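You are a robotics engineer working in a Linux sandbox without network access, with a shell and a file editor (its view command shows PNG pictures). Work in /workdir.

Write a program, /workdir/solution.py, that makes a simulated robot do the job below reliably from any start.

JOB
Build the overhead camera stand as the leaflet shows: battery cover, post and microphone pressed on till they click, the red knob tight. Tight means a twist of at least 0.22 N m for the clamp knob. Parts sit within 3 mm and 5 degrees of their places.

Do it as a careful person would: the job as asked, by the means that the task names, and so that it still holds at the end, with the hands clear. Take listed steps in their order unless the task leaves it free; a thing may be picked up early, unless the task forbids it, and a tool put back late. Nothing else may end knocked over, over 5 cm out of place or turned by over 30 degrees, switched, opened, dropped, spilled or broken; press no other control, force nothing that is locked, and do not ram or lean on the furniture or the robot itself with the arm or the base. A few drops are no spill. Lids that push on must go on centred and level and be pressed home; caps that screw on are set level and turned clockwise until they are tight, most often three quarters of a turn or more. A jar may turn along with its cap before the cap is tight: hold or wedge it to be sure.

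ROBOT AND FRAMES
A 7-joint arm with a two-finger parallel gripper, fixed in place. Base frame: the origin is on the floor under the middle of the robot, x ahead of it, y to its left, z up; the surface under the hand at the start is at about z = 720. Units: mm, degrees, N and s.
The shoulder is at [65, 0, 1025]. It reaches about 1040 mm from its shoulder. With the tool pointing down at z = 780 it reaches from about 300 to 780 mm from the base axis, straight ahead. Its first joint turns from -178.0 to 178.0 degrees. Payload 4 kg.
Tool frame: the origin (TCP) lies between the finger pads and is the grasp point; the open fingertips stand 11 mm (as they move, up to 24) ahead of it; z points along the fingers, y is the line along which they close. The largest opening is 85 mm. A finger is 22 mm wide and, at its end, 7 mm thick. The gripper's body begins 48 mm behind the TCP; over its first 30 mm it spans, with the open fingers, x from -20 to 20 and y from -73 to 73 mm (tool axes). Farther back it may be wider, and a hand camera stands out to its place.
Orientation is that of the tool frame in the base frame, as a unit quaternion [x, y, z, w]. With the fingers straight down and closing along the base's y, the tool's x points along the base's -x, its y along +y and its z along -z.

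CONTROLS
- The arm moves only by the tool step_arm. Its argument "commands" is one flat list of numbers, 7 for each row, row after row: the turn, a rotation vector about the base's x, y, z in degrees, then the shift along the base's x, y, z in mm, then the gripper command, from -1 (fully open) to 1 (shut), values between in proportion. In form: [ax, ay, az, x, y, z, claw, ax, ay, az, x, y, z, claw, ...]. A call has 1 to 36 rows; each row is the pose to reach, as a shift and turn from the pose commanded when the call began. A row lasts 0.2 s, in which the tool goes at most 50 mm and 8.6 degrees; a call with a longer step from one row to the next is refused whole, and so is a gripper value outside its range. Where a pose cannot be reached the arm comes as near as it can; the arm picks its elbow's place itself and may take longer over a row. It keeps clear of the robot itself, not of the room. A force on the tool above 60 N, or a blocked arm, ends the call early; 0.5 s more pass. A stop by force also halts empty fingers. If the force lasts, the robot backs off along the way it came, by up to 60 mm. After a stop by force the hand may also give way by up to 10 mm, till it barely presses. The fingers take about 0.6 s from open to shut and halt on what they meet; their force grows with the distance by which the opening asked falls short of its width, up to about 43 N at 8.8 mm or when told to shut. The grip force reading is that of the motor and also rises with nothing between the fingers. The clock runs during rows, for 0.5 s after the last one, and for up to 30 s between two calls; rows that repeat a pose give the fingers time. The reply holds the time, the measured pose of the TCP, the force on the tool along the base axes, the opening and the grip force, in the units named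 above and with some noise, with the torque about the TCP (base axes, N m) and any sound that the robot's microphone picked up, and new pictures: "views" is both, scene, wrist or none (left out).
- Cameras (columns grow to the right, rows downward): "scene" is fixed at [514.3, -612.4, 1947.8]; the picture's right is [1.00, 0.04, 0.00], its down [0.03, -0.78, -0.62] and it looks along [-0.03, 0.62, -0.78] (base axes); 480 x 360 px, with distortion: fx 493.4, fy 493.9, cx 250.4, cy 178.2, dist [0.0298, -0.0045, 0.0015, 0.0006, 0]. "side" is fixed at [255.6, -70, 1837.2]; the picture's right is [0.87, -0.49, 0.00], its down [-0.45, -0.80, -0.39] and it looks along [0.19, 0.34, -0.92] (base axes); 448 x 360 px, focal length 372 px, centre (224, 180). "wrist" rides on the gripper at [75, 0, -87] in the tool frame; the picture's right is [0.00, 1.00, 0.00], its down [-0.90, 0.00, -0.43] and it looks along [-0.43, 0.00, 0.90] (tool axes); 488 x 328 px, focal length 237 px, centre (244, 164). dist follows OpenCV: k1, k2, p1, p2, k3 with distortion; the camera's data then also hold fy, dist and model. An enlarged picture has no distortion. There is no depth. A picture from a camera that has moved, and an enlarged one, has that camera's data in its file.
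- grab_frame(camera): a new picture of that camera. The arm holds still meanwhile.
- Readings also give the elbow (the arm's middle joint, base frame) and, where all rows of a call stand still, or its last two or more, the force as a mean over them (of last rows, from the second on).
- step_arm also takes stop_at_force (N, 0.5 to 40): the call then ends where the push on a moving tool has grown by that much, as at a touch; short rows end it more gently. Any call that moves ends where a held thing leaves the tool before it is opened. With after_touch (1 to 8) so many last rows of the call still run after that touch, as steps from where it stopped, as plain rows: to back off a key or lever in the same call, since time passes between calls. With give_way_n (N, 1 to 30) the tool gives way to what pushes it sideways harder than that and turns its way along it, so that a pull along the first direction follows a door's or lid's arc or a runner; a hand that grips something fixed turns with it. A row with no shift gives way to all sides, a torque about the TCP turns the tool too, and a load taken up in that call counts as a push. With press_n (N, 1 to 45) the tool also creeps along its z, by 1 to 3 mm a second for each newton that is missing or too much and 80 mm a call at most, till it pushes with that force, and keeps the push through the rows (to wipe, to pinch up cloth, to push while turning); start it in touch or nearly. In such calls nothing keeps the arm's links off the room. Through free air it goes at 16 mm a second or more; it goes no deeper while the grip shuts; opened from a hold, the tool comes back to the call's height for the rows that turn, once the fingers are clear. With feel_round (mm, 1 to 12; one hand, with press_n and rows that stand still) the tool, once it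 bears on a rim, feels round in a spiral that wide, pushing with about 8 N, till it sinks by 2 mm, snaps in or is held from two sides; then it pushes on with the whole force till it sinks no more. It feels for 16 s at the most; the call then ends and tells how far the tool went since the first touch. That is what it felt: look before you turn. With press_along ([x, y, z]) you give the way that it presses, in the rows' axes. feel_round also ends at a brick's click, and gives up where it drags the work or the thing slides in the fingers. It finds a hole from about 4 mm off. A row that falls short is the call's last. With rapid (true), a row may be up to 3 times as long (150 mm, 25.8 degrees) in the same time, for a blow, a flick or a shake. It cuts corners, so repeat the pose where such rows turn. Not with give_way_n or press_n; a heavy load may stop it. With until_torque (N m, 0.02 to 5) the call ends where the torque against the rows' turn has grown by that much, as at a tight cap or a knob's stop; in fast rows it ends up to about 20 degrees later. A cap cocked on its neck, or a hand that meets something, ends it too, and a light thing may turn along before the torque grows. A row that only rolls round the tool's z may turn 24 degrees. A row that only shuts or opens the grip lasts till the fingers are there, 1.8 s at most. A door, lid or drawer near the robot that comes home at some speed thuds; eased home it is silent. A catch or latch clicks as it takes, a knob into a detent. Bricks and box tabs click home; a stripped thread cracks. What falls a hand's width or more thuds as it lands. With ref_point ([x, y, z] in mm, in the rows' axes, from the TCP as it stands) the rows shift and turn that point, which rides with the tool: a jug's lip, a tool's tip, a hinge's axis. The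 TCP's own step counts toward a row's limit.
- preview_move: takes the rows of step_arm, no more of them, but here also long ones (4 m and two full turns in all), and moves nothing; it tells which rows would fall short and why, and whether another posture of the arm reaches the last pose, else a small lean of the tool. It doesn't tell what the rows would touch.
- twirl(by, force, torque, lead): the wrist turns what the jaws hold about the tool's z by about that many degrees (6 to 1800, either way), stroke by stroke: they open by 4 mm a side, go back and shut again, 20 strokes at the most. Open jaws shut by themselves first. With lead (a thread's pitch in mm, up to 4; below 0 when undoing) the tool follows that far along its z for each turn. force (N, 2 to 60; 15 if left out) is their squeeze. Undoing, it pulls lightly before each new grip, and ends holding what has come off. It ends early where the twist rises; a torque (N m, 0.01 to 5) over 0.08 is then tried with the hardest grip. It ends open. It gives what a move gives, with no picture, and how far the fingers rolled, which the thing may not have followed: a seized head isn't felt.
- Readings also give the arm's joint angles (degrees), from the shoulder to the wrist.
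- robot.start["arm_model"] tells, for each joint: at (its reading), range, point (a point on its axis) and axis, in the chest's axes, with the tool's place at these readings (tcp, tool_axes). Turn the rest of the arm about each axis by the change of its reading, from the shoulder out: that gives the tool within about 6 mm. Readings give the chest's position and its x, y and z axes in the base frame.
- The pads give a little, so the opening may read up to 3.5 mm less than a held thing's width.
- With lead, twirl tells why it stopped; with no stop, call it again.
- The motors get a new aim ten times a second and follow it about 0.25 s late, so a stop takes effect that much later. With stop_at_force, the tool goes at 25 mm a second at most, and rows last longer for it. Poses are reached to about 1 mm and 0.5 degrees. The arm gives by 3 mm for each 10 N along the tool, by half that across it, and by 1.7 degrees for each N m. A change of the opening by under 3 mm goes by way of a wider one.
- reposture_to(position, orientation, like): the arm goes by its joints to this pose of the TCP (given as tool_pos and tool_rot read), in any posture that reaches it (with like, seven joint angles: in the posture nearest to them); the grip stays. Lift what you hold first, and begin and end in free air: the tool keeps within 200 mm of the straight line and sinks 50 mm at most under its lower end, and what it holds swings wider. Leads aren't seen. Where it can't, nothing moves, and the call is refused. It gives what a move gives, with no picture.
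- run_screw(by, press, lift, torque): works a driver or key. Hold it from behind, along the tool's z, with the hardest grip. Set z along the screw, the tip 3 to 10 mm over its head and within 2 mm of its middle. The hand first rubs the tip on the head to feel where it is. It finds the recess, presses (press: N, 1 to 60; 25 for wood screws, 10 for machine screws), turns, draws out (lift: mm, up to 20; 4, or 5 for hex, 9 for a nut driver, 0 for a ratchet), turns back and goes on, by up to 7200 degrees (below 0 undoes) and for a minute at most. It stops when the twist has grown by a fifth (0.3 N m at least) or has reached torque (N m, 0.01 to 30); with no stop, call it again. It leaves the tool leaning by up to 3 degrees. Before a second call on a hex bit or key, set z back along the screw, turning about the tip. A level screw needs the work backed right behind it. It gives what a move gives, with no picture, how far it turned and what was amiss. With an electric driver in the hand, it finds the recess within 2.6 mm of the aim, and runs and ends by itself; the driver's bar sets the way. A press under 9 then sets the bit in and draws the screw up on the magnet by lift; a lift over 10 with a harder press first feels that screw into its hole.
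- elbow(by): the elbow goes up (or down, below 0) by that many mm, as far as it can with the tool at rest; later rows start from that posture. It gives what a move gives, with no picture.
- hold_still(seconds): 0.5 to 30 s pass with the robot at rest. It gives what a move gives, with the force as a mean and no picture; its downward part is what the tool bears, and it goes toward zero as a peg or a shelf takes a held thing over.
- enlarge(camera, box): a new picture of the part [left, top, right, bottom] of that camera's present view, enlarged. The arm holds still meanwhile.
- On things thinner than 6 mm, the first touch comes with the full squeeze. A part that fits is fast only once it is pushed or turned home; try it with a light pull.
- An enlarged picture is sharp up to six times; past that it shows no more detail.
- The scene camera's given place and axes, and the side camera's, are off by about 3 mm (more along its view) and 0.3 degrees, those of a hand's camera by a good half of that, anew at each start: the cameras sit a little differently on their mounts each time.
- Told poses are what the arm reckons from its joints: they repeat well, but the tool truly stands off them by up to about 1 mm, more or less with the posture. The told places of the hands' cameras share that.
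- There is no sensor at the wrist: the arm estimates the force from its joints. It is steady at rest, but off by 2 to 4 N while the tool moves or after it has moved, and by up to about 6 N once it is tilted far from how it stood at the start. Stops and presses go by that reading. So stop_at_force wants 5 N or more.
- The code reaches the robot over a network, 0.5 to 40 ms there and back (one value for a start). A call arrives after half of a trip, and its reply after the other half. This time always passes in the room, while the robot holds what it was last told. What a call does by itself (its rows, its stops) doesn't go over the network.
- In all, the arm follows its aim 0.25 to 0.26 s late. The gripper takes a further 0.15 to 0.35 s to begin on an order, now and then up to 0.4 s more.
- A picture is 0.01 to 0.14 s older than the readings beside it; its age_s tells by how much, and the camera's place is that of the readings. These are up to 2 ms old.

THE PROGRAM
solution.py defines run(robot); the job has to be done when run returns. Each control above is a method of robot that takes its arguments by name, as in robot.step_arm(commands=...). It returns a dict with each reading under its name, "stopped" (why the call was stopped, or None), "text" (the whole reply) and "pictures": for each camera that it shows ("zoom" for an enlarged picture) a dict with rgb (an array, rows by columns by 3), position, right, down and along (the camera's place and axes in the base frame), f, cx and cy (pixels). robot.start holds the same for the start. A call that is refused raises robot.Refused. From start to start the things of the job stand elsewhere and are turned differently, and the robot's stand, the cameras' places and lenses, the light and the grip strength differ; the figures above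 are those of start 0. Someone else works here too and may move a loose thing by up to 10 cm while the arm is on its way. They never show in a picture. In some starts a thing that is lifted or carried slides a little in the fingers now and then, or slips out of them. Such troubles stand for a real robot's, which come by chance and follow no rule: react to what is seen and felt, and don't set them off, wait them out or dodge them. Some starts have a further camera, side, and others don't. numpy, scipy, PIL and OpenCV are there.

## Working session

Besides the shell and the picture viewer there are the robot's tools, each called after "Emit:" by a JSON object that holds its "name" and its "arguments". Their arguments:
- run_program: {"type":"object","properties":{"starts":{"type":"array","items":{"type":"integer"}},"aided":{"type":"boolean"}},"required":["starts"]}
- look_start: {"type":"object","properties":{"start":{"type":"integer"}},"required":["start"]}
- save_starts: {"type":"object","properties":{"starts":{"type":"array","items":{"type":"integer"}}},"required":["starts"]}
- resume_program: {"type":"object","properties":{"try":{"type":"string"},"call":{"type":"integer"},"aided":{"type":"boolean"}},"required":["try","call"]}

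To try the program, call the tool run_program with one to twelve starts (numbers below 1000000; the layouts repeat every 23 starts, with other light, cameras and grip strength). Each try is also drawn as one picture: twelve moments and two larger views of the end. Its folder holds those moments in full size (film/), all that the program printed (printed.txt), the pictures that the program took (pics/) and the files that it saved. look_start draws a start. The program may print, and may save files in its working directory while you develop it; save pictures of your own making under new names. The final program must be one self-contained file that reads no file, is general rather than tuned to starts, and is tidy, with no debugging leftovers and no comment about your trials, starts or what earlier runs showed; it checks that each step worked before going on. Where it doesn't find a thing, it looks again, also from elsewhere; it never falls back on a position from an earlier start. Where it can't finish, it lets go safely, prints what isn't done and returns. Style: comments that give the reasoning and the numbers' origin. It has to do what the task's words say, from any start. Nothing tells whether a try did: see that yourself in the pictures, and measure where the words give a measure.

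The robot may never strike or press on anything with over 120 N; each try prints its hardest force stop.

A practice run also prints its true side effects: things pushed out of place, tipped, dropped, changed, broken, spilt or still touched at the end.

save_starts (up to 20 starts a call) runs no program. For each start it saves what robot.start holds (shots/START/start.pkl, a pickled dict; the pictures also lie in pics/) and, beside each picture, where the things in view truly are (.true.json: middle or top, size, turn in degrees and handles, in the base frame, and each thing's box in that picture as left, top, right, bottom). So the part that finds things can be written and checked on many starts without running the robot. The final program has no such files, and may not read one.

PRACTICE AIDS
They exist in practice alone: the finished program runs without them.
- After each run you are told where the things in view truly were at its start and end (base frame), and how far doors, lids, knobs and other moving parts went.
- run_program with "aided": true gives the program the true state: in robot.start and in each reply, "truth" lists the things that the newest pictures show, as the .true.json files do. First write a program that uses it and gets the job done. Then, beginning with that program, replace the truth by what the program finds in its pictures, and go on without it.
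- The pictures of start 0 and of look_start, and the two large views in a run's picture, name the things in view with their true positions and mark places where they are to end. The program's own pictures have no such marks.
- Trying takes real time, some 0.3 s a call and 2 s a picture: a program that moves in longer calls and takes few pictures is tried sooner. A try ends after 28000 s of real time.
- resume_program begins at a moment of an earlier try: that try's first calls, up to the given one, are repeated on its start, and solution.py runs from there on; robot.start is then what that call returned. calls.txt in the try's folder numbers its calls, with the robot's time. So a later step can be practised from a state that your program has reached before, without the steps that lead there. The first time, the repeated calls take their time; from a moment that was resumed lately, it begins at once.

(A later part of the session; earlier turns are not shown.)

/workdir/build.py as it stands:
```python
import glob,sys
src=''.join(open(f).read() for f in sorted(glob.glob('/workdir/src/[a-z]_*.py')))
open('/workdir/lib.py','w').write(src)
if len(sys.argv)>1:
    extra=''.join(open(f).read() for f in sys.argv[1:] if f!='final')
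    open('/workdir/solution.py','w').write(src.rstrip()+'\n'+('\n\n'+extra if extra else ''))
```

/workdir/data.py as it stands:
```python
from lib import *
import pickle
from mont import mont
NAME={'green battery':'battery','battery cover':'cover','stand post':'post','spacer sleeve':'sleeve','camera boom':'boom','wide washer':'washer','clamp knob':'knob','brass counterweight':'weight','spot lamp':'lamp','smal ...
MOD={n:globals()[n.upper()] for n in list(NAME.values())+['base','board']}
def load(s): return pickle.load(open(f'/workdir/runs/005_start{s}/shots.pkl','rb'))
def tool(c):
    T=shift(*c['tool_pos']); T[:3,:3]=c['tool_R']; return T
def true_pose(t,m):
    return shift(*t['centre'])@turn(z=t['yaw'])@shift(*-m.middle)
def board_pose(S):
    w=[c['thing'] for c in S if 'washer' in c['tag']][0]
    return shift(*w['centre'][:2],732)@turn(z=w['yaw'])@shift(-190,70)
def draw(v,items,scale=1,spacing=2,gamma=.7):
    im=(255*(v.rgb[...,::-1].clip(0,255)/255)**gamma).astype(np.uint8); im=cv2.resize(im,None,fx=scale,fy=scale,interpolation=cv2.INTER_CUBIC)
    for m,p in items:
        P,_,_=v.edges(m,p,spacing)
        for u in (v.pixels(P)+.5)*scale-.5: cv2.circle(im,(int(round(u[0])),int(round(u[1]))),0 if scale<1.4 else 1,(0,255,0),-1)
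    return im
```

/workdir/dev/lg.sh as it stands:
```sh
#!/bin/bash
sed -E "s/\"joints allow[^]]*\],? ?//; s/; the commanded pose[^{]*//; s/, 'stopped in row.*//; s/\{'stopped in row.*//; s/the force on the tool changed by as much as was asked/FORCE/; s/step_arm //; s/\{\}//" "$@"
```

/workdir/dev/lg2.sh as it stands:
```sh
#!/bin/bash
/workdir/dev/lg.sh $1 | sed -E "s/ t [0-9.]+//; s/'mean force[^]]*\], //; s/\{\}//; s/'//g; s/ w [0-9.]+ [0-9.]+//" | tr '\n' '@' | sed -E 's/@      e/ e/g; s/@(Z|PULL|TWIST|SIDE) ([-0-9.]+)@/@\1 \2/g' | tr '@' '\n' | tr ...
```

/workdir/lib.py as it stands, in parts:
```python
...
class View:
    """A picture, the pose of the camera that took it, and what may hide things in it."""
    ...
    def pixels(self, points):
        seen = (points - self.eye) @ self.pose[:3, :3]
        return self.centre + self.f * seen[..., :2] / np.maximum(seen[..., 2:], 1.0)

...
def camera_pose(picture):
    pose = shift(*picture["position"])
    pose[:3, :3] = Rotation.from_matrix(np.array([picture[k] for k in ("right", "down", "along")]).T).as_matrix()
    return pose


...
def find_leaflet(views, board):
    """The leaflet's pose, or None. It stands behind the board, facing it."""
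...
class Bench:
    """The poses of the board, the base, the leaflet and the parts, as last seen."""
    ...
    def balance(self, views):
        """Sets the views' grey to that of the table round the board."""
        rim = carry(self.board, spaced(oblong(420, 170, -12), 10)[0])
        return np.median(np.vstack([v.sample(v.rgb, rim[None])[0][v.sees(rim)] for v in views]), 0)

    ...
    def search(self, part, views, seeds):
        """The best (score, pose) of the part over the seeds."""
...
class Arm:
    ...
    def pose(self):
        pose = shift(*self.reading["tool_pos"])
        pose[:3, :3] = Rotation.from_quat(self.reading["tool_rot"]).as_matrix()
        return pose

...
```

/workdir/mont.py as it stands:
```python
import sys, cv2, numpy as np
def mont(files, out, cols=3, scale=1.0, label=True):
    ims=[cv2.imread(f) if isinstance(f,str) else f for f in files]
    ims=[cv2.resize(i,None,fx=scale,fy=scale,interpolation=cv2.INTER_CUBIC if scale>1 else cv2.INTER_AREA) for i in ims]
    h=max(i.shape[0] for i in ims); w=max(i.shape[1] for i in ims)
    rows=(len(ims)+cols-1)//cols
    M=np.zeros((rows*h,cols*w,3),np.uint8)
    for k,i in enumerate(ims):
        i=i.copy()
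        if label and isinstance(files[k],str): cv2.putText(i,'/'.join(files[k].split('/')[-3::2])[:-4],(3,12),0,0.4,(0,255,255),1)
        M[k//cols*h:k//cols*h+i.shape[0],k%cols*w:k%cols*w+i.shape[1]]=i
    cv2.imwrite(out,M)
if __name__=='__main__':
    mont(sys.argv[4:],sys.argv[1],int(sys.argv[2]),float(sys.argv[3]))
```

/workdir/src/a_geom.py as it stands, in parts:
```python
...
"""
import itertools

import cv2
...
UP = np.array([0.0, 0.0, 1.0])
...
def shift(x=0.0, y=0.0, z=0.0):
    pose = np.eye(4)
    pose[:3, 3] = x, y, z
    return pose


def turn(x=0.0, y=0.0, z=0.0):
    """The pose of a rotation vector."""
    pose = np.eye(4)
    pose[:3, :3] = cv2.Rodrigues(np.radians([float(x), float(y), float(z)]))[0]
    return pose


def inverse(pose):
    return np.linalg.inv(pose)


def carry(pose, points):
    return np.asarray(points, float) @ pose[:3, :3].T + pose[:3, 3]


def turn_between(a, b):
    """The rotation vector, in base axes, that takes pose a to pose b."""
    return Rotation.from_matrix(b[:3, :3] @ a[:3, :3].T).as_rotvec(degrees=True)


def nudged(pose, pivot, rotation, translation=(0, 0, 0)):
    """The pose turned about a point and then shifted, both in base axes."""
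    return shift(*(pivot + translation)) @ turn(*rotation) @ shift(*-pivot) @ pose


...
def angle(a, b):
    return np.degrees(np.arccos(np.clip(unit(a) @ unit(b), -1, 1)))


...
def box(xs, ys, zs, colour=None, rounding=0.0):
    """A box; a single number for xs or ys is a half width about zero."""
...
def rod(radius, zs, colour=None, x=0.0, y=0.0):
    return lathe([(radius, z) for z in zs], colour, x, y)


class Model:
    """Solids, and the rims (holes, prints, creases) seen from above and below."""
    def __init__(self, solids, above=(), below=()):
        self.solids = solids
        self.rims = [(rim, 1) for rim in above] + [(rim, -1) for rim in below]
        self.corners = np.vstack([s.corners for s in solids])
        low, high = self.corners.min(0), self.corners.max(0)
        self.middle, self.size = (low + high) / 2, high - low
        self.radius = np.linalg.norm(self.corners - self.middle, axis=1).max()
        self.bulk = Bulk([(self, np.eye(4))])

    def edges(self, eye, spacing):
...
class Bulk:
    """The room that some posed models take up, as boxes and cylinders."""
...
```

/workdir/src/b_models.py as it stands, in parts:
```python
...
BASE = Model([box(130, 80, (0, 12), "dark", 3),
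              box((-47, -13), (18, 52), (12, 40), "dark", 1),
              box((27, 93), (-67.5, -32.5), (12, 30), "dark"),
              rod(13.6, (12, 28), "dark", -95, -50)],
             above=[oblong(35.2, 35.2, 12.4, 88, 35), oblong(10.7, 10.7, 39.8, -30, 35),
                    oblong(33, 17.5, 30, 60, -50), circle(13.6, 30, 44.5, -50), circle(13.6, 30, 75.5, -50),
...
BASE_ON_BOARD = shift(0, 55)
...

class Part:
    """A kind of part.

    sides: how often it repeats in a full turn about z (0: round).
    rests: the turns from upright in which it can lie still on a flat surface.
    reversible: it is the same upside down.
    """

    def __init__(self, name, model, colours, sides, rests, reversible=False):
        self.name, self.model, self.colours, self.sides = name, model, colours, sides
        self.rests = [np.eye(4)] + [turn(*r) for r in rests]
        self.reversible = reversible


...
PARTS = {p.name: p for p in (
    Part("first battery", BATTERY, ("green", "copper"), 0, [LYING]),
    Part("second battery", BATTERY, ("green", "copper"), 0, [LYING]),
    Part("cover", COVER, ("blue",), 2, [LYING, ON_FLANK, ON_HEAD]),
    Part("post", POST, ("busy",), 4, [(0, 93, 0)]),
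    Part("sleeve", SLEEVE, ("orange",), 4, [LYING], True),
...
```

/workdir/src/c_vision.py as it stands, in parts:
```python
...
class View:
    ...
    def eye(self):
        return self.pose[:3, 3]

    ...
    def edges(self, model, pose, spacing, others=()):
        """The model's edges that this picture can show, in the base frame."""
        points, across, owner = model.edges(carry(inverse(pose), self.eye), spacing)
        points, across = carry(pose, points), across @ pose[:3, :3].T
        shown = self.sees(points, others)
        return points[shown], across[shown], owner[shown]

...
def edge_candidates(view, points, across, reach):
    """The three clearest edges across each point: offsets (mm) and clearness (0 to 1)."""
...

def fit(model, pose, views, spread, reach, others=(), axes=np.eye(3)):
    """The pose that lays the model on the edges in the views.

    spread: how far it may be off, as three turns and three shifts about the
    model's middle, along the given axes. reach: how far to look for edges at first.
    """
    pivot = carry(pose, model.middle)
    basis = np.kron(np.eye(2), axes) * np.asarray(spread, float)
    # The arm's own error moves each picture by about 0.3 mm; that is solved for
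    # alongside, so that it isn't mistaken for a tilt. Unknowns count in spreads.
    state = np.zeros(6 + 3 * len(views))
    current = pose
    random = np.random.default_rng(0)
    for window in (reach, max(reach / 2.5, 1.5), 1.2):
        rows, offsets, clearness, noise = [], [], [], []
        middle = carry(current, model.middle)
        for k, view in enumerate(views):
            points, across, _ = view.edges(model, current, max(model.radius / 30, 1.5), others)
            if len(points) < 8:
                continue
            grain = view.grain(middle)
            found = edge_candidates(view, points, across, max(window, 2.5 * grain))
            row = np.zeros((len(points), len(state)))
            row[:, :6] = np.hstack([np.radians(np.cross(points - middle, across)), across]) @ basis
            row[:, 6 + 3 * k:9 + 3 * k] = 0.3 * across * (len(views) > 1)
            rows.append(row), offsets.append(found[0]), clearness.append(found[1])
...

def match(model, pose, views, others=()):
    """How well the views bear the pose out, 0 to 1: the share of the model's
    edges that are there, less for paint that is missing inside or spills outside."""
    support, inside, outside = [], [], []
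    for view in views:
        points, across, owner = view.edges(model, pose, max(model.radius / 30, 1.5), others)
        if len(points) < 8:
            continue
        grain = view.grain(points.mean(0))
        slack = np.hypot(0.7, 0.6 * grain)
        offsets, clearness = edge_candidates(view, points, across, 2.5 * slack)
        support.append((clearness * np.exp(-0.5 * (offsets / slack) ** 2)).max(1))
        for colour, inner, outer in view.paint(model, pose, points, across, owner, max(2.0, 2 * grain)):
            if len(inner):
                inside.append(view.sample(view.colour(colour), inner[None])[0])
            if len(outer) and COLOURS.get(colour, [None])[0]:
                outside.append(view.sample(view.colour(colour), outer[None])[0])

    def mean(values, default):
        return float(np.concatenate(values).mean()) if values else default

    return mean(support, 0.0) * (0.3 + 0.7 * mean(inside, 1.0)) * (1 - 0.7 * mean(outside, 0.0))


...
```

```bash
cd /workdir; d=$(ls -d runs/* | tail -1); echo $d; dev/lg2.sh $d/log.txt | grep "until\|TRUTH\|STEP\|heard" | cut -c1-150
```

```text
runs/014_start7
 2 13 {until_torque: 0.9} [445.2, 431.3, 939.8] F [-2.0, -1.5, 6.4] M [0.27, -0.29, 0.05] e [0.2 0.3 4.7] [0.21 0.09 0.36]
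 TRUTH [(boom, -45.0, 5, 129.0), (washer, 30.0, 5, 162.0), (post, -135.0, 0, 13.0), (knob, 135.0, 0, 171.0), (base, -45.0, 0, 0.0)] tool -134.8
 9 13 {until_torque: 0.9} [445.0, 431.6, 938.6] F [-0.8, 2.2, 4.1] M [0.31, 0.07, 0.01] e [0. 0.6 4.4] [ 0.41 -0.08 0.46]
 TRUTH [(boom, -45.0, 5, 129.0), (washer, 30.0, 5, 162.0), (post, -135.0, 0, 13.0), (knob, -135.0, 0, 170.0), (base, -45.0, 0, 0.0)] tool -134.7
 16 13 {until_torque: 0.9} [445.2, 431.2, 938.4] F [-0.6, 1.2, 8.9] M [0.2, 0.09, 0.16] e [0.2 0.2 5.2] [0.42 0.17 0.57]
 TRUTH [(boom, -45.0, 5, 129.0), (washer, 30.0, 5, 162.0), (post, -135.0, 0, 13.0), (knob, -44.0, 0, 170.0), (base, -45.0, 0, 0.0)] tool -134.7
 23 13 {until_torque: 0.9} [445.2, 431.4, 937.2] F [-0.6, 1.3, 5.7] M [0.02, -0.14, 0.14] e [0.2 0.4 4.9] [ 0.26 -0.02 0.72]
 TRUTH [(boom, -45.0, 5, 129.0), (washer, 30.0, 5, 162.0), (post, -135.0, 0, 13.0), (knob, 46.0, 0, 169.0), (base, -45.0, 0, 0.0)] tool -134.5
 30 13 {until_torque: 0.9} [445.1, 431.1, 936.4] F [-1.1, 0.3, 7.0] M [0.11, 0.03, -0.11] e [0.1 0.1 5.1] [0.42 0.17 0.46]
 TRUTH [(boom, -45.0, 5, 129.0), (washer, 30.0, 5, 162.0), (post, -135.0, 0, 13.0), (knob, 136.0, 0, 168.0), (base, -45.0, 0, 0.0)] tool -134.7
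 37 13 {until_torque: 0.9} [445.4, 431.4, 935.2] F [-1.2, 1.1, 4.5] M [0.55, -0.04, 0.17] e [0.4 0.4 4.8] [0.42 0.17 0.36]
 TRUTH [(boom, -46.0, 4, 131.0), (washer, 26.0, 4, 162.0), (post, -135.0, 0, 13.0), (knob, -134.0, 0, 167.0), (base, -45.0, 0, 0.0)] tool -134.8
 44 13 {until_torque: 0.9} [445.1, 431.1, 934.8] F [-1.0, 0.1, 7.3] M [0.37, -0.09, -0.1] e [0.1 0.1 5.3] [0.62 0.01 0.72]
 TRUTH [(boom, -46.0, 2, 136.0), (washer, 25.0, 2, 162.0), (post, -135.0, 0, 13.0), (knob, -43.0, 0, 166.0), (base, -45.0, 0, 0.0)] tool -134.6
 51 13 {until_torque: 0.9} [445.4, 431.3, 933.5] F [1.5, 0.4, 6.5] M [0.44, -0.13, 0.03] e [0.4 0.3 5. ] [ 0.4 -0.08 0.57]
 TRUTH [(boom, -47.0, 0, 140.0), (washer, 25.0, 0, 162.0), (post, -135.0, 0, 13.0), (knob, 47.0, 0, 165.0), (base, -45.0, 0, 0.0)] tool -134.6
STEP 10 torque 0.06 lag 0.77
 TRUTH [(boom, -47.0, 0, 140.0), (washer, 24.0, 0, 162.0), (post, -135.0, 0, 13.0), (knob, 37.0, 0, 165.0), (base, -45.0, 0, 0.0)] tool 125.6
STEP 20 torque 0.25 lag 0.91
 TRUTH [(boom, -47.0, 0, 140.0), (washer, 24.0, 0, 162.0), (post, -135.0, 0, 13.0), (knob, 28.0, 0, 165.0), (base, -45.0, 0, 0.0)] tool 115.7
STEP 30 torque 0.38 lag 1.03
 TRUTH [(boom, -47.0, 0, 140.0), (washer, 24.0, 0, 162.0), (post, -135.0, 0, 13.0), (knob, 18.0, 0, 165.0), (base, -45.0, 0, 0.0)] tool 105.8
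STEP 40 torque 0.39 lag 1.34
 TRUTH [(boom, -47.0, 0, 140.0), (washer, 24.0, 0, 162.0), (post, -135.0, 0, 13.0), (knob, 9.0, 0, 165.0), (base, -45.0, 0, 0.0)] tool 96.2
STEP 50 torque 0.39 lag 1.29
 TRUTH [(boom, -47.0, 0, 140.0), (washer, 24.0, 0, 162.0), (post, -135.0, 0, 13.0), (knob, 6.0, 0, 165.0), (base, -45.0, 0, 0.0)] tool 86.1
STEP 60 torque 0.78 lag 1.53
 TRUTH [(boom, -47.0, 0, 140.0), (washer, 24.0, 0, 162.0), (post, -135.0, 0, 13.0), (knob, 2.0, 0, 165.0), (base, -45.0, 0, 0.0)] tool 76.4
STEP 70 torque 0.96 lag 2.34
 TRUTH [(boom, -47.0, 0, 140.0), (washer, 24.0, 0, 162.0), (post, -135.0, 0, 13.0), (knob, -5.0, 0, 165.0), (base, -45.0, 0, 0.0)] tool 67.0
STEP 80 torque 0.96 lag 2.15
 TRUTH [(boom, -47.0, 0, 140.0), (washer, 24.0, 0, 162.0), (post, -135.0, 0, 13.0), (knob, -13.0, 0, 165.0), (base, -45.0, 0, 0.0)] tool 56.9
STEP 90 torque 0.62 lag 1.7
 TRUTH [(boom, -47.0, 0, 140.0), (washer, 24.0, 0, 162.0), (post, -135.0, 0, 13.0), (knob, -13.0, 0, 165.0), (base, -45.0, 0, 0.0)] tool 46.5
STEP 100 torque 0.37 lag 1.07
 TRUTH [(boom, -47.0, 0, 140.0), (washer, 24.0, 0, 162.0), (post, -135.0, 0, 13.0), (knob, -13.0, 0, 165.0), (base, -45.0, 0, 0.0)] tool 35.9
```

Emit:
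{"name": "save_starts", "arguments": {"starts": [8,9,10,11,12]}}

```text
shots/8: start.pkl, pics/000_scene.true.json, pics/000_wrist.true.json, pics/000_side.true.json
shots/9: start.pkl, pics/000_scene.true.json, pics/000_wrist.true.json, pics/000_side.true.json
shots/10: start.pkl, pics/000_scene.true.json, pics/000_wrist.true.json, pics/000_side.true.json
shots/11: start.pkl, pics/000_scene.true.json, pics/000_wrist.true.json, pics/000_side.true.json
shots/12: start.pkl, pics/000_scene.true.json, pics/000_wrist.true.json, pics/000_side.true.json
```

```bash
cd /workdir
python3 -c "
import json,glob,pickle
for s in range(8,13):
    T={}
    for f in glob.glob(f'shots/{s}/pics/*.true.json'):
        for t in json.load(open(f))['things']: T[(t['name'],tuple(t['centre']))]=t
    print(s,list(pickle.load(open(f'shots/{s}/start.pkl','rb'))['pictures']),len(T),[(t['name'],t['centre'],t['yaw'],t['tilt']) for t in T.values() if (t.get('tilt',0)>2 and 'leaf' not in t['name']) or 'board' in t['name']])
"; python3 mont.py tmp/m.png 3 1.3 $(for s in 8 9 10 11 12; do ls shots/$s/pics/*scene.png; done)
```

```text
8 ['scene', 'wrist', 'side'] 13 [('foam windscreen', [750.0, -126.0, 736.0], -134.0, 90)]
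9 ['scene', 'wrist', 'side'] 14 [('brass counterweight', [508.0, 82.0, 739.0], 16.0, 28), ('foam windscreen', [884.0, 79.0, 736.0], 43.0, 90), ('camera parts board', [508.0, 310.0, 740.0], -45.0, 0)]
10 ['scene', 'wrist', 'side'] 16 [('camera parts board', [473.0, 275.0, 740.0], -45.0, 0)]
11 ['scene', 'wrist', 'side'] 15 [('camera parts board', [473.0, 275.0, 740.0], -45.0, 0)]
12 ['scene', 'wrist', 'side'] 14 [('stand post', [550.0, 561.0, 733.0], -138.0, 93)]
```

View /workdir/tmp/m.png

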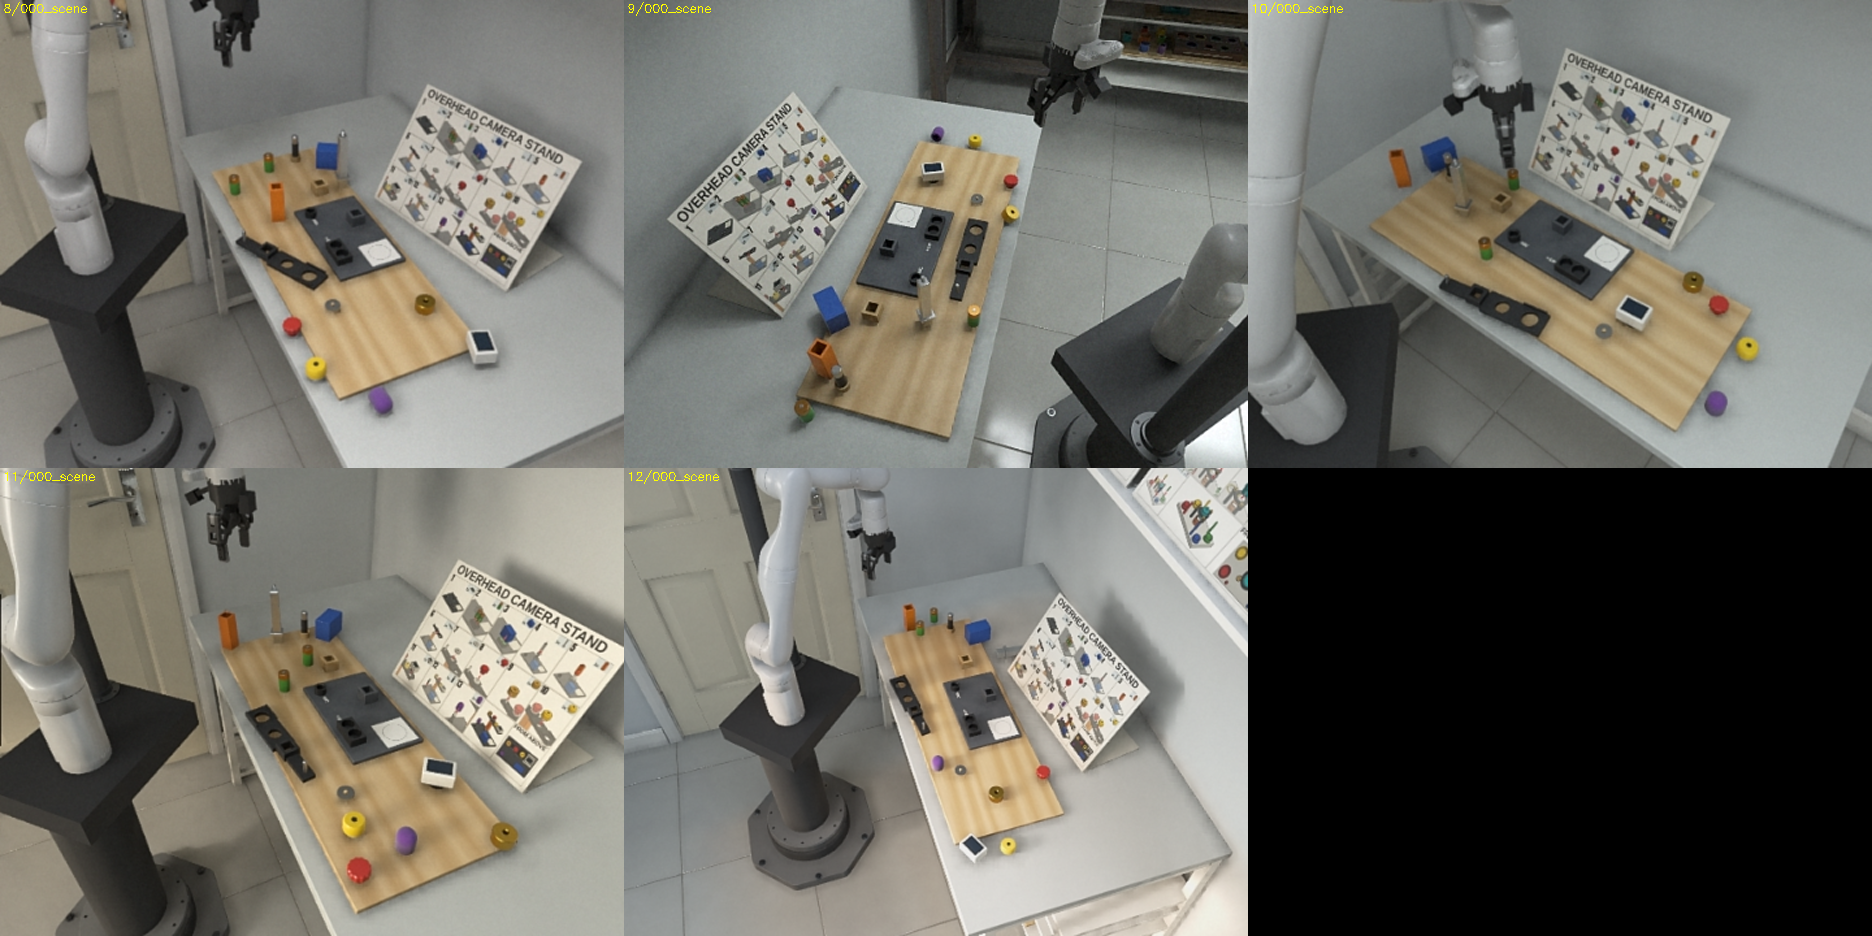

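```bash
cd /workdir && python3 - <<'EOF'
s=open('src/b_models.py').read()
s=s.replace('''

class Part:''','''

def fingertips(opening):
    """How far the tips stand ahead of the TCP: they swing on links 57 mm long."""
    return np.sqrt(57.15 ** 2 - (opening / 2 - 5) ** 2) - 32.2


@functools.lru_cache(None)
def hand_model(opening):
    """Gripper, wrist and hand camera in the tool frame."""
    tip, half = fingertips(opening), opening / 2
    solids = [box(20, 42, (-100, -48)), rod(38, (-135, -100)), rod(46, (-355, -135)), box((-55, -32), 25, (-122, -83)),
              box((64, 98), 15, (-118, -84)), box((35, 75), 45, (-170, -118))]
    for side in (-1, 1):
        # From the fingertip back: the pad's end, the pad, its knuckle, the links.
        for wide, inner, outer, near, far in ((11, half, half + 7.5, tip, tip - 7),
                                              (11, half, half + 14, tip - 7, tip - 38),
                                              (19.5, half + 2, half + 16, tip - 38, tip - 52),
                                              (14, half + 12, half + 33, tip - 38, tip - 62),
                                              (19.5, half / 2 + 4, half + 10, tip - 50, -50),
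                                              (14, 30, half / 4 + 63, -95, tip - 58)):
            solids.append(box(wide, (side * inner, side * outer), (near, far)))
    return Model(solids)


class Part:''')
open('src/b_models.py','w').write(s)
s=open('src/a_geom.py').read()
s=s.replace("import itertools\n","import functools\nimport itertools\n")
open('src/a_geom.py','w').write(s)
EOF
python3 build.py; cat > t.py <<'EOF'
from data import *
S=pickle.load(open('runs/006_start7/shots.pkl','rb'))
sel=[c for c in S if c['tag'] in ('knob_aim','mic_aim','post_aim')]+[c for c in load(7) if c['tag']=='survey'][:1]+[c for c in S if c['tag'] in ('boom','post')]
ims=[]
for c in sel:
    v=View(c,camera_pose(c)); T=tool(c); h=hand_model(round(c['width']))
    im=draw(v,[],1.3,gamma=.45)
    for s in h.solids[:1]+h.solids[6:]:
        cv2.polylines(im,[cv2.convexHull((v.pixels(carry(T,s.corners))*1.3).astype(np.int32))],True,(0,255,0),1)
    ims.append(im)
mont(ims,'tmp/m.png',3)
EOF
python3 t.py
```

```text
(no output)
```

View /workdir/tmp/m.png

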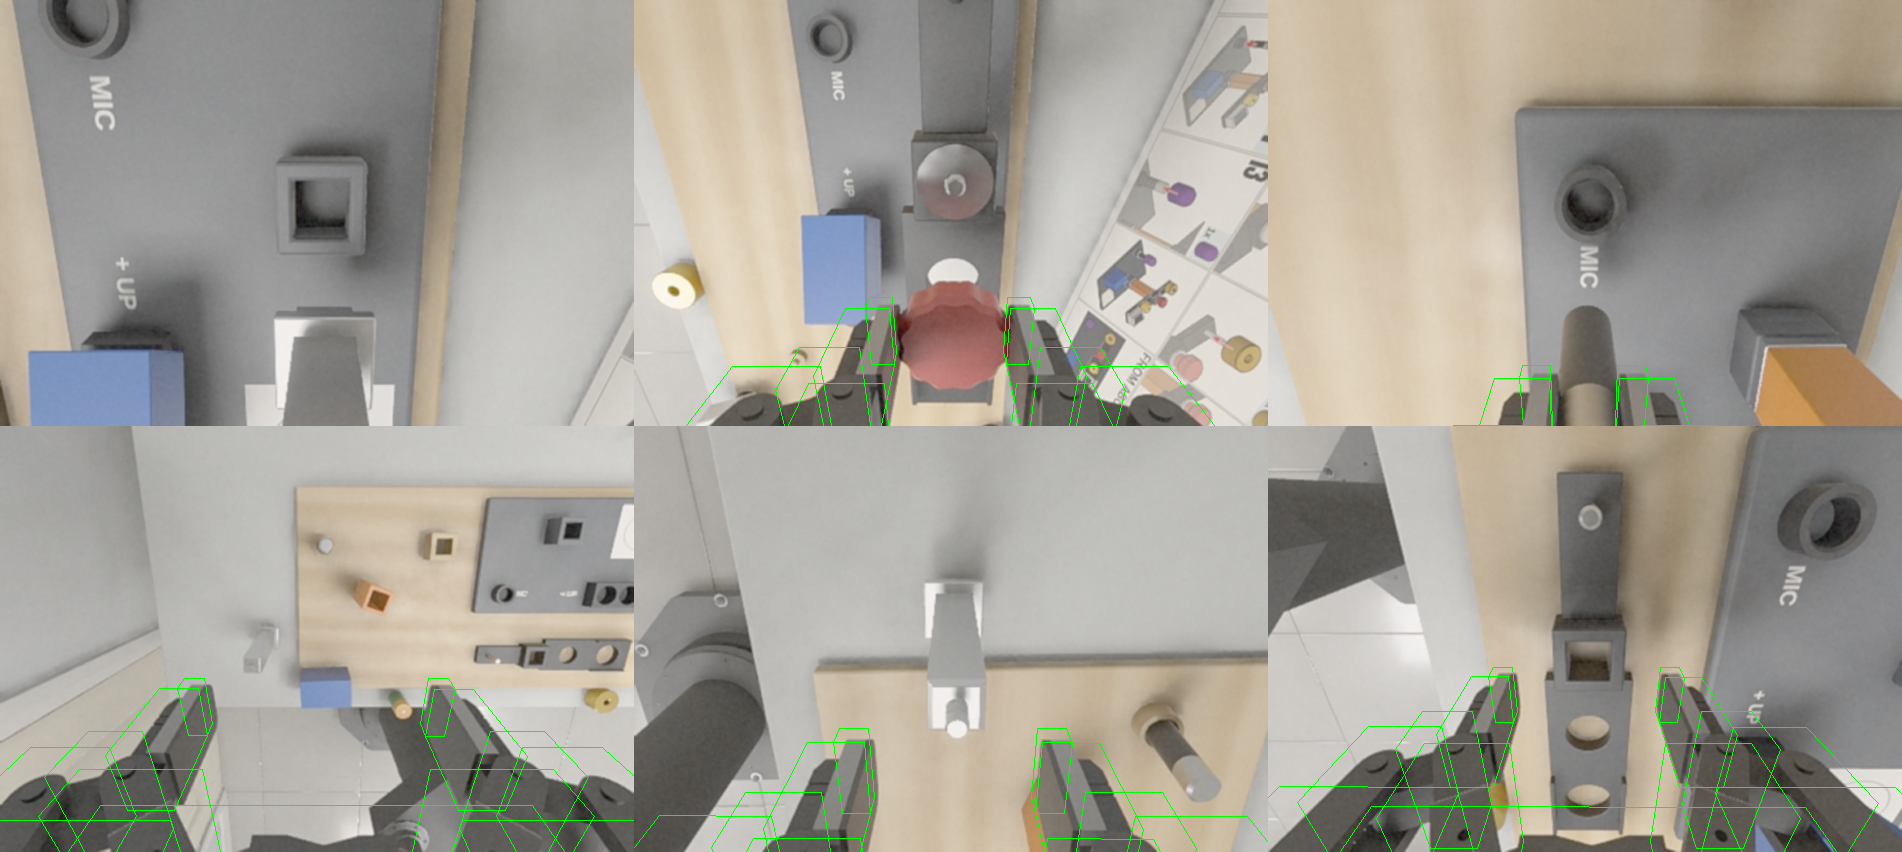

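```bash
cd /workdir && python3 - <<'EOF'
s=open('src/b_models.py').read()
a=s.index("def fingertips"); b=s.index("class Part:")
s=s[:a]+'''def fingertips(opening):
    """How far the tips stand ahead of the TCP: 11 to 24 mm, as they swing on links 57 mm long."""
    return min(np.sqrt(57.15 ** 2 - (opening / 2 - 5) ** 2) - 32.2, 24.0)


@functools.lru_cache(None)
def fingers(opening):
    """Palm and fingers in the tool frame."""
    tip, half = fingertips(opening), opening / 2
    # From the fingertip back: the pad's end, the pad, its two knuckles, the two links.
    pieces = ((11, half, half + 7.5, tip, tip - 7), (11, half, half + 14, tip - 7, tip - 38),
              (19.5, half + 2, half + 16, tip - 40, tip - 52), (14, half + 12, half + 33, tip - 40, tip - 62),
              (19.5, half / 2 + 8, half + 10, tip - 52, -50), (14, 30, half / 4 + 63, tip - 62, -95))
    return Model([box(20, 42, (-100, -48))] + [box(wide, (side * inner, side * outer), (near, far))
                                               for side in (-1, 1) for wide, inner, outer, near, far in pieces])


# Behind the palm: the wrist, its cable box, the hand camera and that camera's bracket.
WRIST = Model([rod(38, (-135, -100)), rod(46, (-355, -135)), box((-55, -32), 25, (-122, -83)),
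               box((64, 98), 15, (-118, -84)), box((35, 75), 45, (-170, -118))])


'''+s[b:]
open('src/b_models.py','w').write(s)

s=open('src/c_vision.py').read()
a=s.index("def fit("); b=s.index("def match(")
s=s[:a]+'''def fit(model, pose, views, spread, reach, others=(), axes=np.eye(3), mount_spread=np.zeros(6)):
    """The pose that lays the model on the edges in the views.

    spread: how far it may be off, as three turns and three shifts about the
    model's middle, along the given axes. reach: how far to look for edges at first.
    mount_spread: the same for the camera on its mount; the views are then corrected too.
    """
    pivot = carry(pose, model.middle)
    basis = np.kron(np.eye(2), axes) * np.asarray(spread, float)
    # The unknowns count in spreads: the model, the mount, and a shift of each picture.
    # That is the arm's own error of about 0.3 mm, which mustn't be taken for a tilt.
    state = np.zeros(12 + 3 * len(views))
    current, told = pose, [view.pose for view in views]
    random = np.random.default_rng(0)
    for window in (reach, max(reach / 2.5, 1.5), 1.2):
        rows, offsets, clearness, noise = [], [], [], []
        middle = carry(current, model.middle)
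        for k, view in enumerate(views):
            points, across, _ = view.edges(model, current, model.spacing, others)
            if len(points) < 8:
                continue
            grain = view.grain(middle)
            found = edge_candidates(view, points, across, max(window, 2.5 * grain))
            row = np.zeros((len(points), len(state)))
            row[:, :6] = np.hstack([np.radians(np.cross(points - middle, across)), across]) @ basis
            row[:, 6:12] = (np.hstack([np.radians(np.cross(points - view.eye, across)), across])
                            @ np.kron(np.eye(2), view.pose[:3, :3]) * -mount_spread)
            row[:, 12 + 3 * k:15 + 3 * k] = 0.3 * across * (len(views) > 1)
            rows.append(row), offsets.append(found[0]), clearness.append(found[1])
            noise.append(np.full(len(points), np.hypot(0.2, 0.35 * grain)))
        if not rows:
            break
        rows, offsets, clearness, noise = map(np.concatenate, (rows, offsets, clearness, noise))
        offsets = offsets + (rows @ state)[:, None]
        if window > 2:
            # Trying many poses first keeps a near but wrong edge from catching the fit.
            sizes = np.minimum(1, 0.3 * window / np.sqrt((rows[:, :6] ** 2).mean(0) + 1e-9))
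            steps = random.normal(size=(400, 6)) * sizes * np.linspace(0, 1, 400)[:, None] ** 0.5
            tries = state + np.pad(steps, ((0, 0), (0, len(state) - 6)))
            miss = (offsets - (tries @ rows.T)[..., None]) / (window / 4)
            state = tries[(clearness / (1 + miss ** 2)).max(2).sum(1).argmax()]
        for width in np.geomspace(window / 3, window / 6, 6):
            miss = offsets - (rows @ state)[:, None]
            trust = clearness * np.exp(-0.5 * miss ** 2 / (width ** 2 + noise[:, None] ** 2))
            pick = np.arange(len(trust)), trust.argmax(1)
            # Neighbouring points share their errors: six count as one measurement.
            weighted = rows.T * (trust[pick] / (6 * noise ** 2))
            state = np.linalg.solve(weighted @ rows + np.eye(len(state)), weighted @ offsets[pick])
        change, error = basis @ state[:6], mount_spread * state[6:12]
        current = nudged(pose, pivot, change[:3], change[3:])
        for view, before in zip(views, told):
            view.pose = before @ shift(*error[3:]) @ turn(*error[:3])
    return current


'''+s[b:]
s=s.replace("max(model.radius / 30, 1.5)","model.spacing")
open('src/c_vision.py','w').write(s)
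s=open('src/a_geom.py').read()
s=s.replace("        self.bulk = Bulk([(self, np.eye(4))])\n","        self.spacing = np.clip(self.radius / 30, 1.2, 3.0)  # of the edge points that a fit uses\n        self.bulk = Bulk([(self, np.eye(4))])\n")
open('src/a_geom.py','w').write(s)
EOF
python3 build.py; cat > t.py <<'EOF'
from data import *
import time,sys,json,glob
def truths(s):
    return {(c['thing']['name'],tuple(c['thing']['centre'])):c['thing'] for c in load(s) if 'thing' in c}
def setup(s):
    S=load(s); board=board_pose(S)
    def mk(c,err=np.eye(4)): return View(c,camera_pose(c)@err,[(fingers(round(c['width'])),tool(c))])
    V=[mk(c) for c in S if c['tag']=='base']; told=V[0].pose
    base=board@BASE_ON_BOARD
    for reach,sp in ((8,(.1,.1,1,5,5,1.5)),):
        base=fit(BASE,base,V,sp,reach,mount_spread=np.array([.2,.2,.2,2,2,2]))
    err=inverse(told)@V[0].pose
    try: leaf=pickle.load(open(f'tmp/leaf{s}.pkl','rb'))
    except Exception:
        c=[c for c in S if c['tag']=='scene'][0]; st=pickle.load(open(f'shots/{s}/start.pkl','rb'))
        leaf=find_leaflet([View(p,camera_pose(p)) for k,p in st['pictures'].items() if k!='wrist'],board)[0]; pickle.dump(leaf,open(f'tmp/leaf{s}.pkl','wb'))
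    b=Bench(base@inverse(BASE_ON_BOARD),leaf)
    for c in S:
        if c['cam']=='wrist': c['view']=mk(c,err)
    grey=b.balance([c['view'] for c in S if c['tag']=='tile'])
    for c in S:
        if 'view' in c: c['view'].grey=grey
    return S,b,err,match(BASE,base,V)
if __name__=='__main__':
  for s in map(int,sys.argv[1:]):
    S,b,err,sc=setup(s)
    print('start',s,'mount',np.round(err[:3,3],2),np.round(turn_between(np.eye(4),err),2),'base z',round(b.base[2,3],2),round(sc,2))
    for key,t in truths(s).items():
        n=NAME[t['name']]; part=PARTS.get(n,PARTS['first battery'])
        V=[c['view'] for c in S if c.get('thing') and (c['thing']['name'],tuple(c['thing']['centre']))==key]
        t0=time.time()
        seeds=list(b.seeds(part,V,3))
        sc,p=b.search(part,V,seeds)
        if p is None: print('  ',n,'NONE'); continue
        C=carry(p,part.model.corners); d=carry(p,part.model.middle)-t['centre']
        print('  ',n,'score %.2f'%sc,np.round(d,1),'tilt %.0f/%d'%(angle(p[:3,2],UP),t['tilt']),'seeds',[int(np.linalg.norm((x-t['centre'])[:2])) for x in seeds],'%.1fs'%(time.time()-t0),'BAD' if np.linalg.norm(d)>3 or abs(angle(p[:3,2],UP)-t['tilt'])>4 else '')
EOF
(OMP_NUM_THREADS=1 python3 t.py 0 1 > tmp/o1.txt 2>&1 & OMP_NUM_THREADS=1 python3 t.py 2 3 > tmp/o2.txt 2>&1; wait); cat tmp/o1.txt tmp/o2.txt
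```

```text
start 0 mount [ 0.21 -2.43 -0.44] [0.08 0.08 0.03] base z 732.31 0.51
   weight score 0.45 [-1.4 -1.   0.5] tilt 0/0 seeds [12] 0.4s 
   lamp score 0.74 [-1.2 -1.2  0.1] tilt 60/60 seeds [0] 0.6s 
   knob score 0.64 [-1.7 -0.9  0.4] tilt 0/0 seeds [6] 0.5s 
   foam score 0.66 [-2.1 -0.7  0.5] tilt 0/0 seeds [5] 0.3s 
   camera score 0.84 [-1.2 -0.8  0.7] tilt 0/0 seeds [78, 32, 34] 1.6s 
   washer score 0.65 [-2.1 -0.9  2.7] tilt 3/0 seeds [18] 0.1s BAD
   boom score 0.72 [-1.3 -1.9  0.5] tilt 0/0 seeds [85, 66, 13] 4.4s 
   battery score 0.63 [-0.8 -1.5  0.5] tilt 0/0 seeds [5] 0.3s 
   sleeve score 0.79 [-0.1 -1.5  0.5] tilt 0/0 seeds [6, 45, 48] 0.4s 
   battery score 0.62 [-0.8 -1.9  0.5] tilt 0/0 seeds [2] 0.3s 
   mic score 0.17 [ -3.8  11.8 -18.6] tilt 108/0 seeds [34, 38, 59] 1.0s BAD
   post score 0.73 [ 0.1 -1.   1. ] tilt 0/0 seeds [109, 29, 10] 2.0s 
   cover score 0.78 [-0.7 -2.2  0.6] tilt 9/9 seeds [13, 25, 46] 1.2s 
start 1 mount [ 0.82 -0.41 -0.87] [-0.24  0.05  0.01] base z 731.59 0.41
   lamp score 0.74 [ 0.4  0.5 -0.4] tilt 0/0 seeds [9] 0.5s 
   weight score 0.63 [ 1.   0.9 -0.4] tilt 0/0 seeds [10, 26] 0.5s 
   camera score 0.80 [ 0.8  0.5 -0.3] tilt 0/0 seeds [30, 34, 34] 1.1s 
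   foam score 0.63 [ 0.3  1.1 -0.5] tilt 0/0 seeds [2] 0.3s 
   knob score 0.66 [ 0.   1.1 -0.5] tilt 0/0 seeds [2] 0.5s 
   washer score 0.64 [0.5 1.  1.9] tilt 3/0 seeds [20] 0.1s 
   boom score 0.76 [ 0.5  1.  -0.5] tilt 0/0 seeds [81, 12, 57] 4.3s 
   battery score 0.54 [ 0.1  0.4 -0.4] tilt 0/0 seeds [8] 0.3s 
   sleeve score 0.89 [ 0.9  0.4 -0.4] tilt 0/0 seeds [3, 38, 35] 0.4s 
   cover score 0.68 [ 1.1  1.1 -0.4] tilt 0/0 seeds [4, 33, 39] 1.2s 
   post score 0.66 [ 0.  -0.1  0. ] tilt 0/0 seeds [132, 6, 49] 1.3s 
   mic score 0.33 [  3.2  73.9 -40.5] tilt 90/0 seeds [95, 46, 87] 0.7s BAD
   battery score 0.79 [ 0.2  0.7 -0.6] tilt 90/90 seeds [4] 0.2s 
start 2 mount [ 0.9   0.74 -0.97] [-0.11  0.09  0.02] base z 731.6 0.49
   foam score 0.62 [-0.3 -0.4 -0.5] tilt 0/0 seeds [2] 0.3s 
   lamp score 0.57 [ 0.2 -0.2 -0.4] tilt 180/180 seeds [14] 0.5s 
   weight score 0.65 [-0.3 -0.2 -0.4] tilt 0/0 seeds [2] 0.5s 
   knob score 0.64 [-0.3 -0.1 -0.4] tilt 0/0 seeds [1] 0.5s 
   camera score 0.72 [-0.  -0.2 -0.2] tilt 0/0 seeds [33, 36, 64] 0.9s 
   washer score 0.61 [ 0.  -0.4  1.6] tilt 3/0 seeds [62, 19] 0.1s 
   battery score 0.49 [ 0.   0.1 -0.5] tilt 0/0 seeds [7] 0.3s 
   boom score 0.66 [-0.2 -0.2 -0.4] tilt 0/0 seeds [7, 97, 52] 4.2s 
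   sleeve score 0.60 [ 0.2  0.1 -0.4] tilt 0/0 seeds [4, 44, 46] 1.3s 
   battery score 0.51 [ 0.3  0.1 -0.4] tilt 0/0 seeds [8] 0.3s 
   mic score 0.32 [-20.8 112.2 -40.4] tilt 90/0 seeds [51, 76, 101] 0.6s BAD
   cover score 0.85 [-0.1  0.3 -0.3] tilt 90/90 seeds [4, 33, 35] 1.1s 
   post score 0.45 [  11.3 -101.5    5.2] tilt 87/93 seeds [158, 110, 51] 1.6s BAD
start 3 mount [-0.86 -2.95 -1.41] [-0.11 -0.01  0.01] base z 731.83 0.43
   lamp score 0.80 [-0.1  0.6 -0.1] tilt 0/0 seeds [4] 0.5s 
   knob score 0.82 [-0.   1.2 -0.3] tilt 61/61 seeds [0] 0.5s 
   weight score 0.66 [-0.   1.6 -0.2] tilt 0/0 seeds [6] 0.4s 
   foam score 0.58 [-0.1  1.3 -0.3] tilt 0/0 seeds [2] 0.3s 
   washer score 0.66 [-0.4  1.   1.4] tilt 4/0 seeds [21] 0.1s 
   camera score 0.76 [ 0.1  1.3 -0. ] tilt 0/0 seeds [32, 47, 31] 1.0s 
   battery score 0.66 [-0.5  0.4 -0.2] tilt 0/0 seeds [5] 0.3s 
   boom score 0.76 [ 0.2  0.3 -0.2] tilt 0/0 seeds [8, 52, 74] 4.4s 
   sleeve score 0.86 [ 0.4  0.1 -0.1] tilt 0/0 seeds [1, 34, 42] 0.4s 
   battery score 0.64 [-0.5  0.9 -0.2] tilt 0/0 seeds [62, 3, 44] 0.7s 
   mic score 0.31 [-74.4  76.  -40.2] tilt 90/0 seeds [86, 48, 74] 0.9s BAD
   cover score 0.78 [0.  0.2 0.9] tilt 10/10 seeds [2, 38, 37] 1.3s 
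   post score 0.73 [-0.8  1.1  0.3] tilt 93/93 seeds [53, 73, 99] 0.6s 
```

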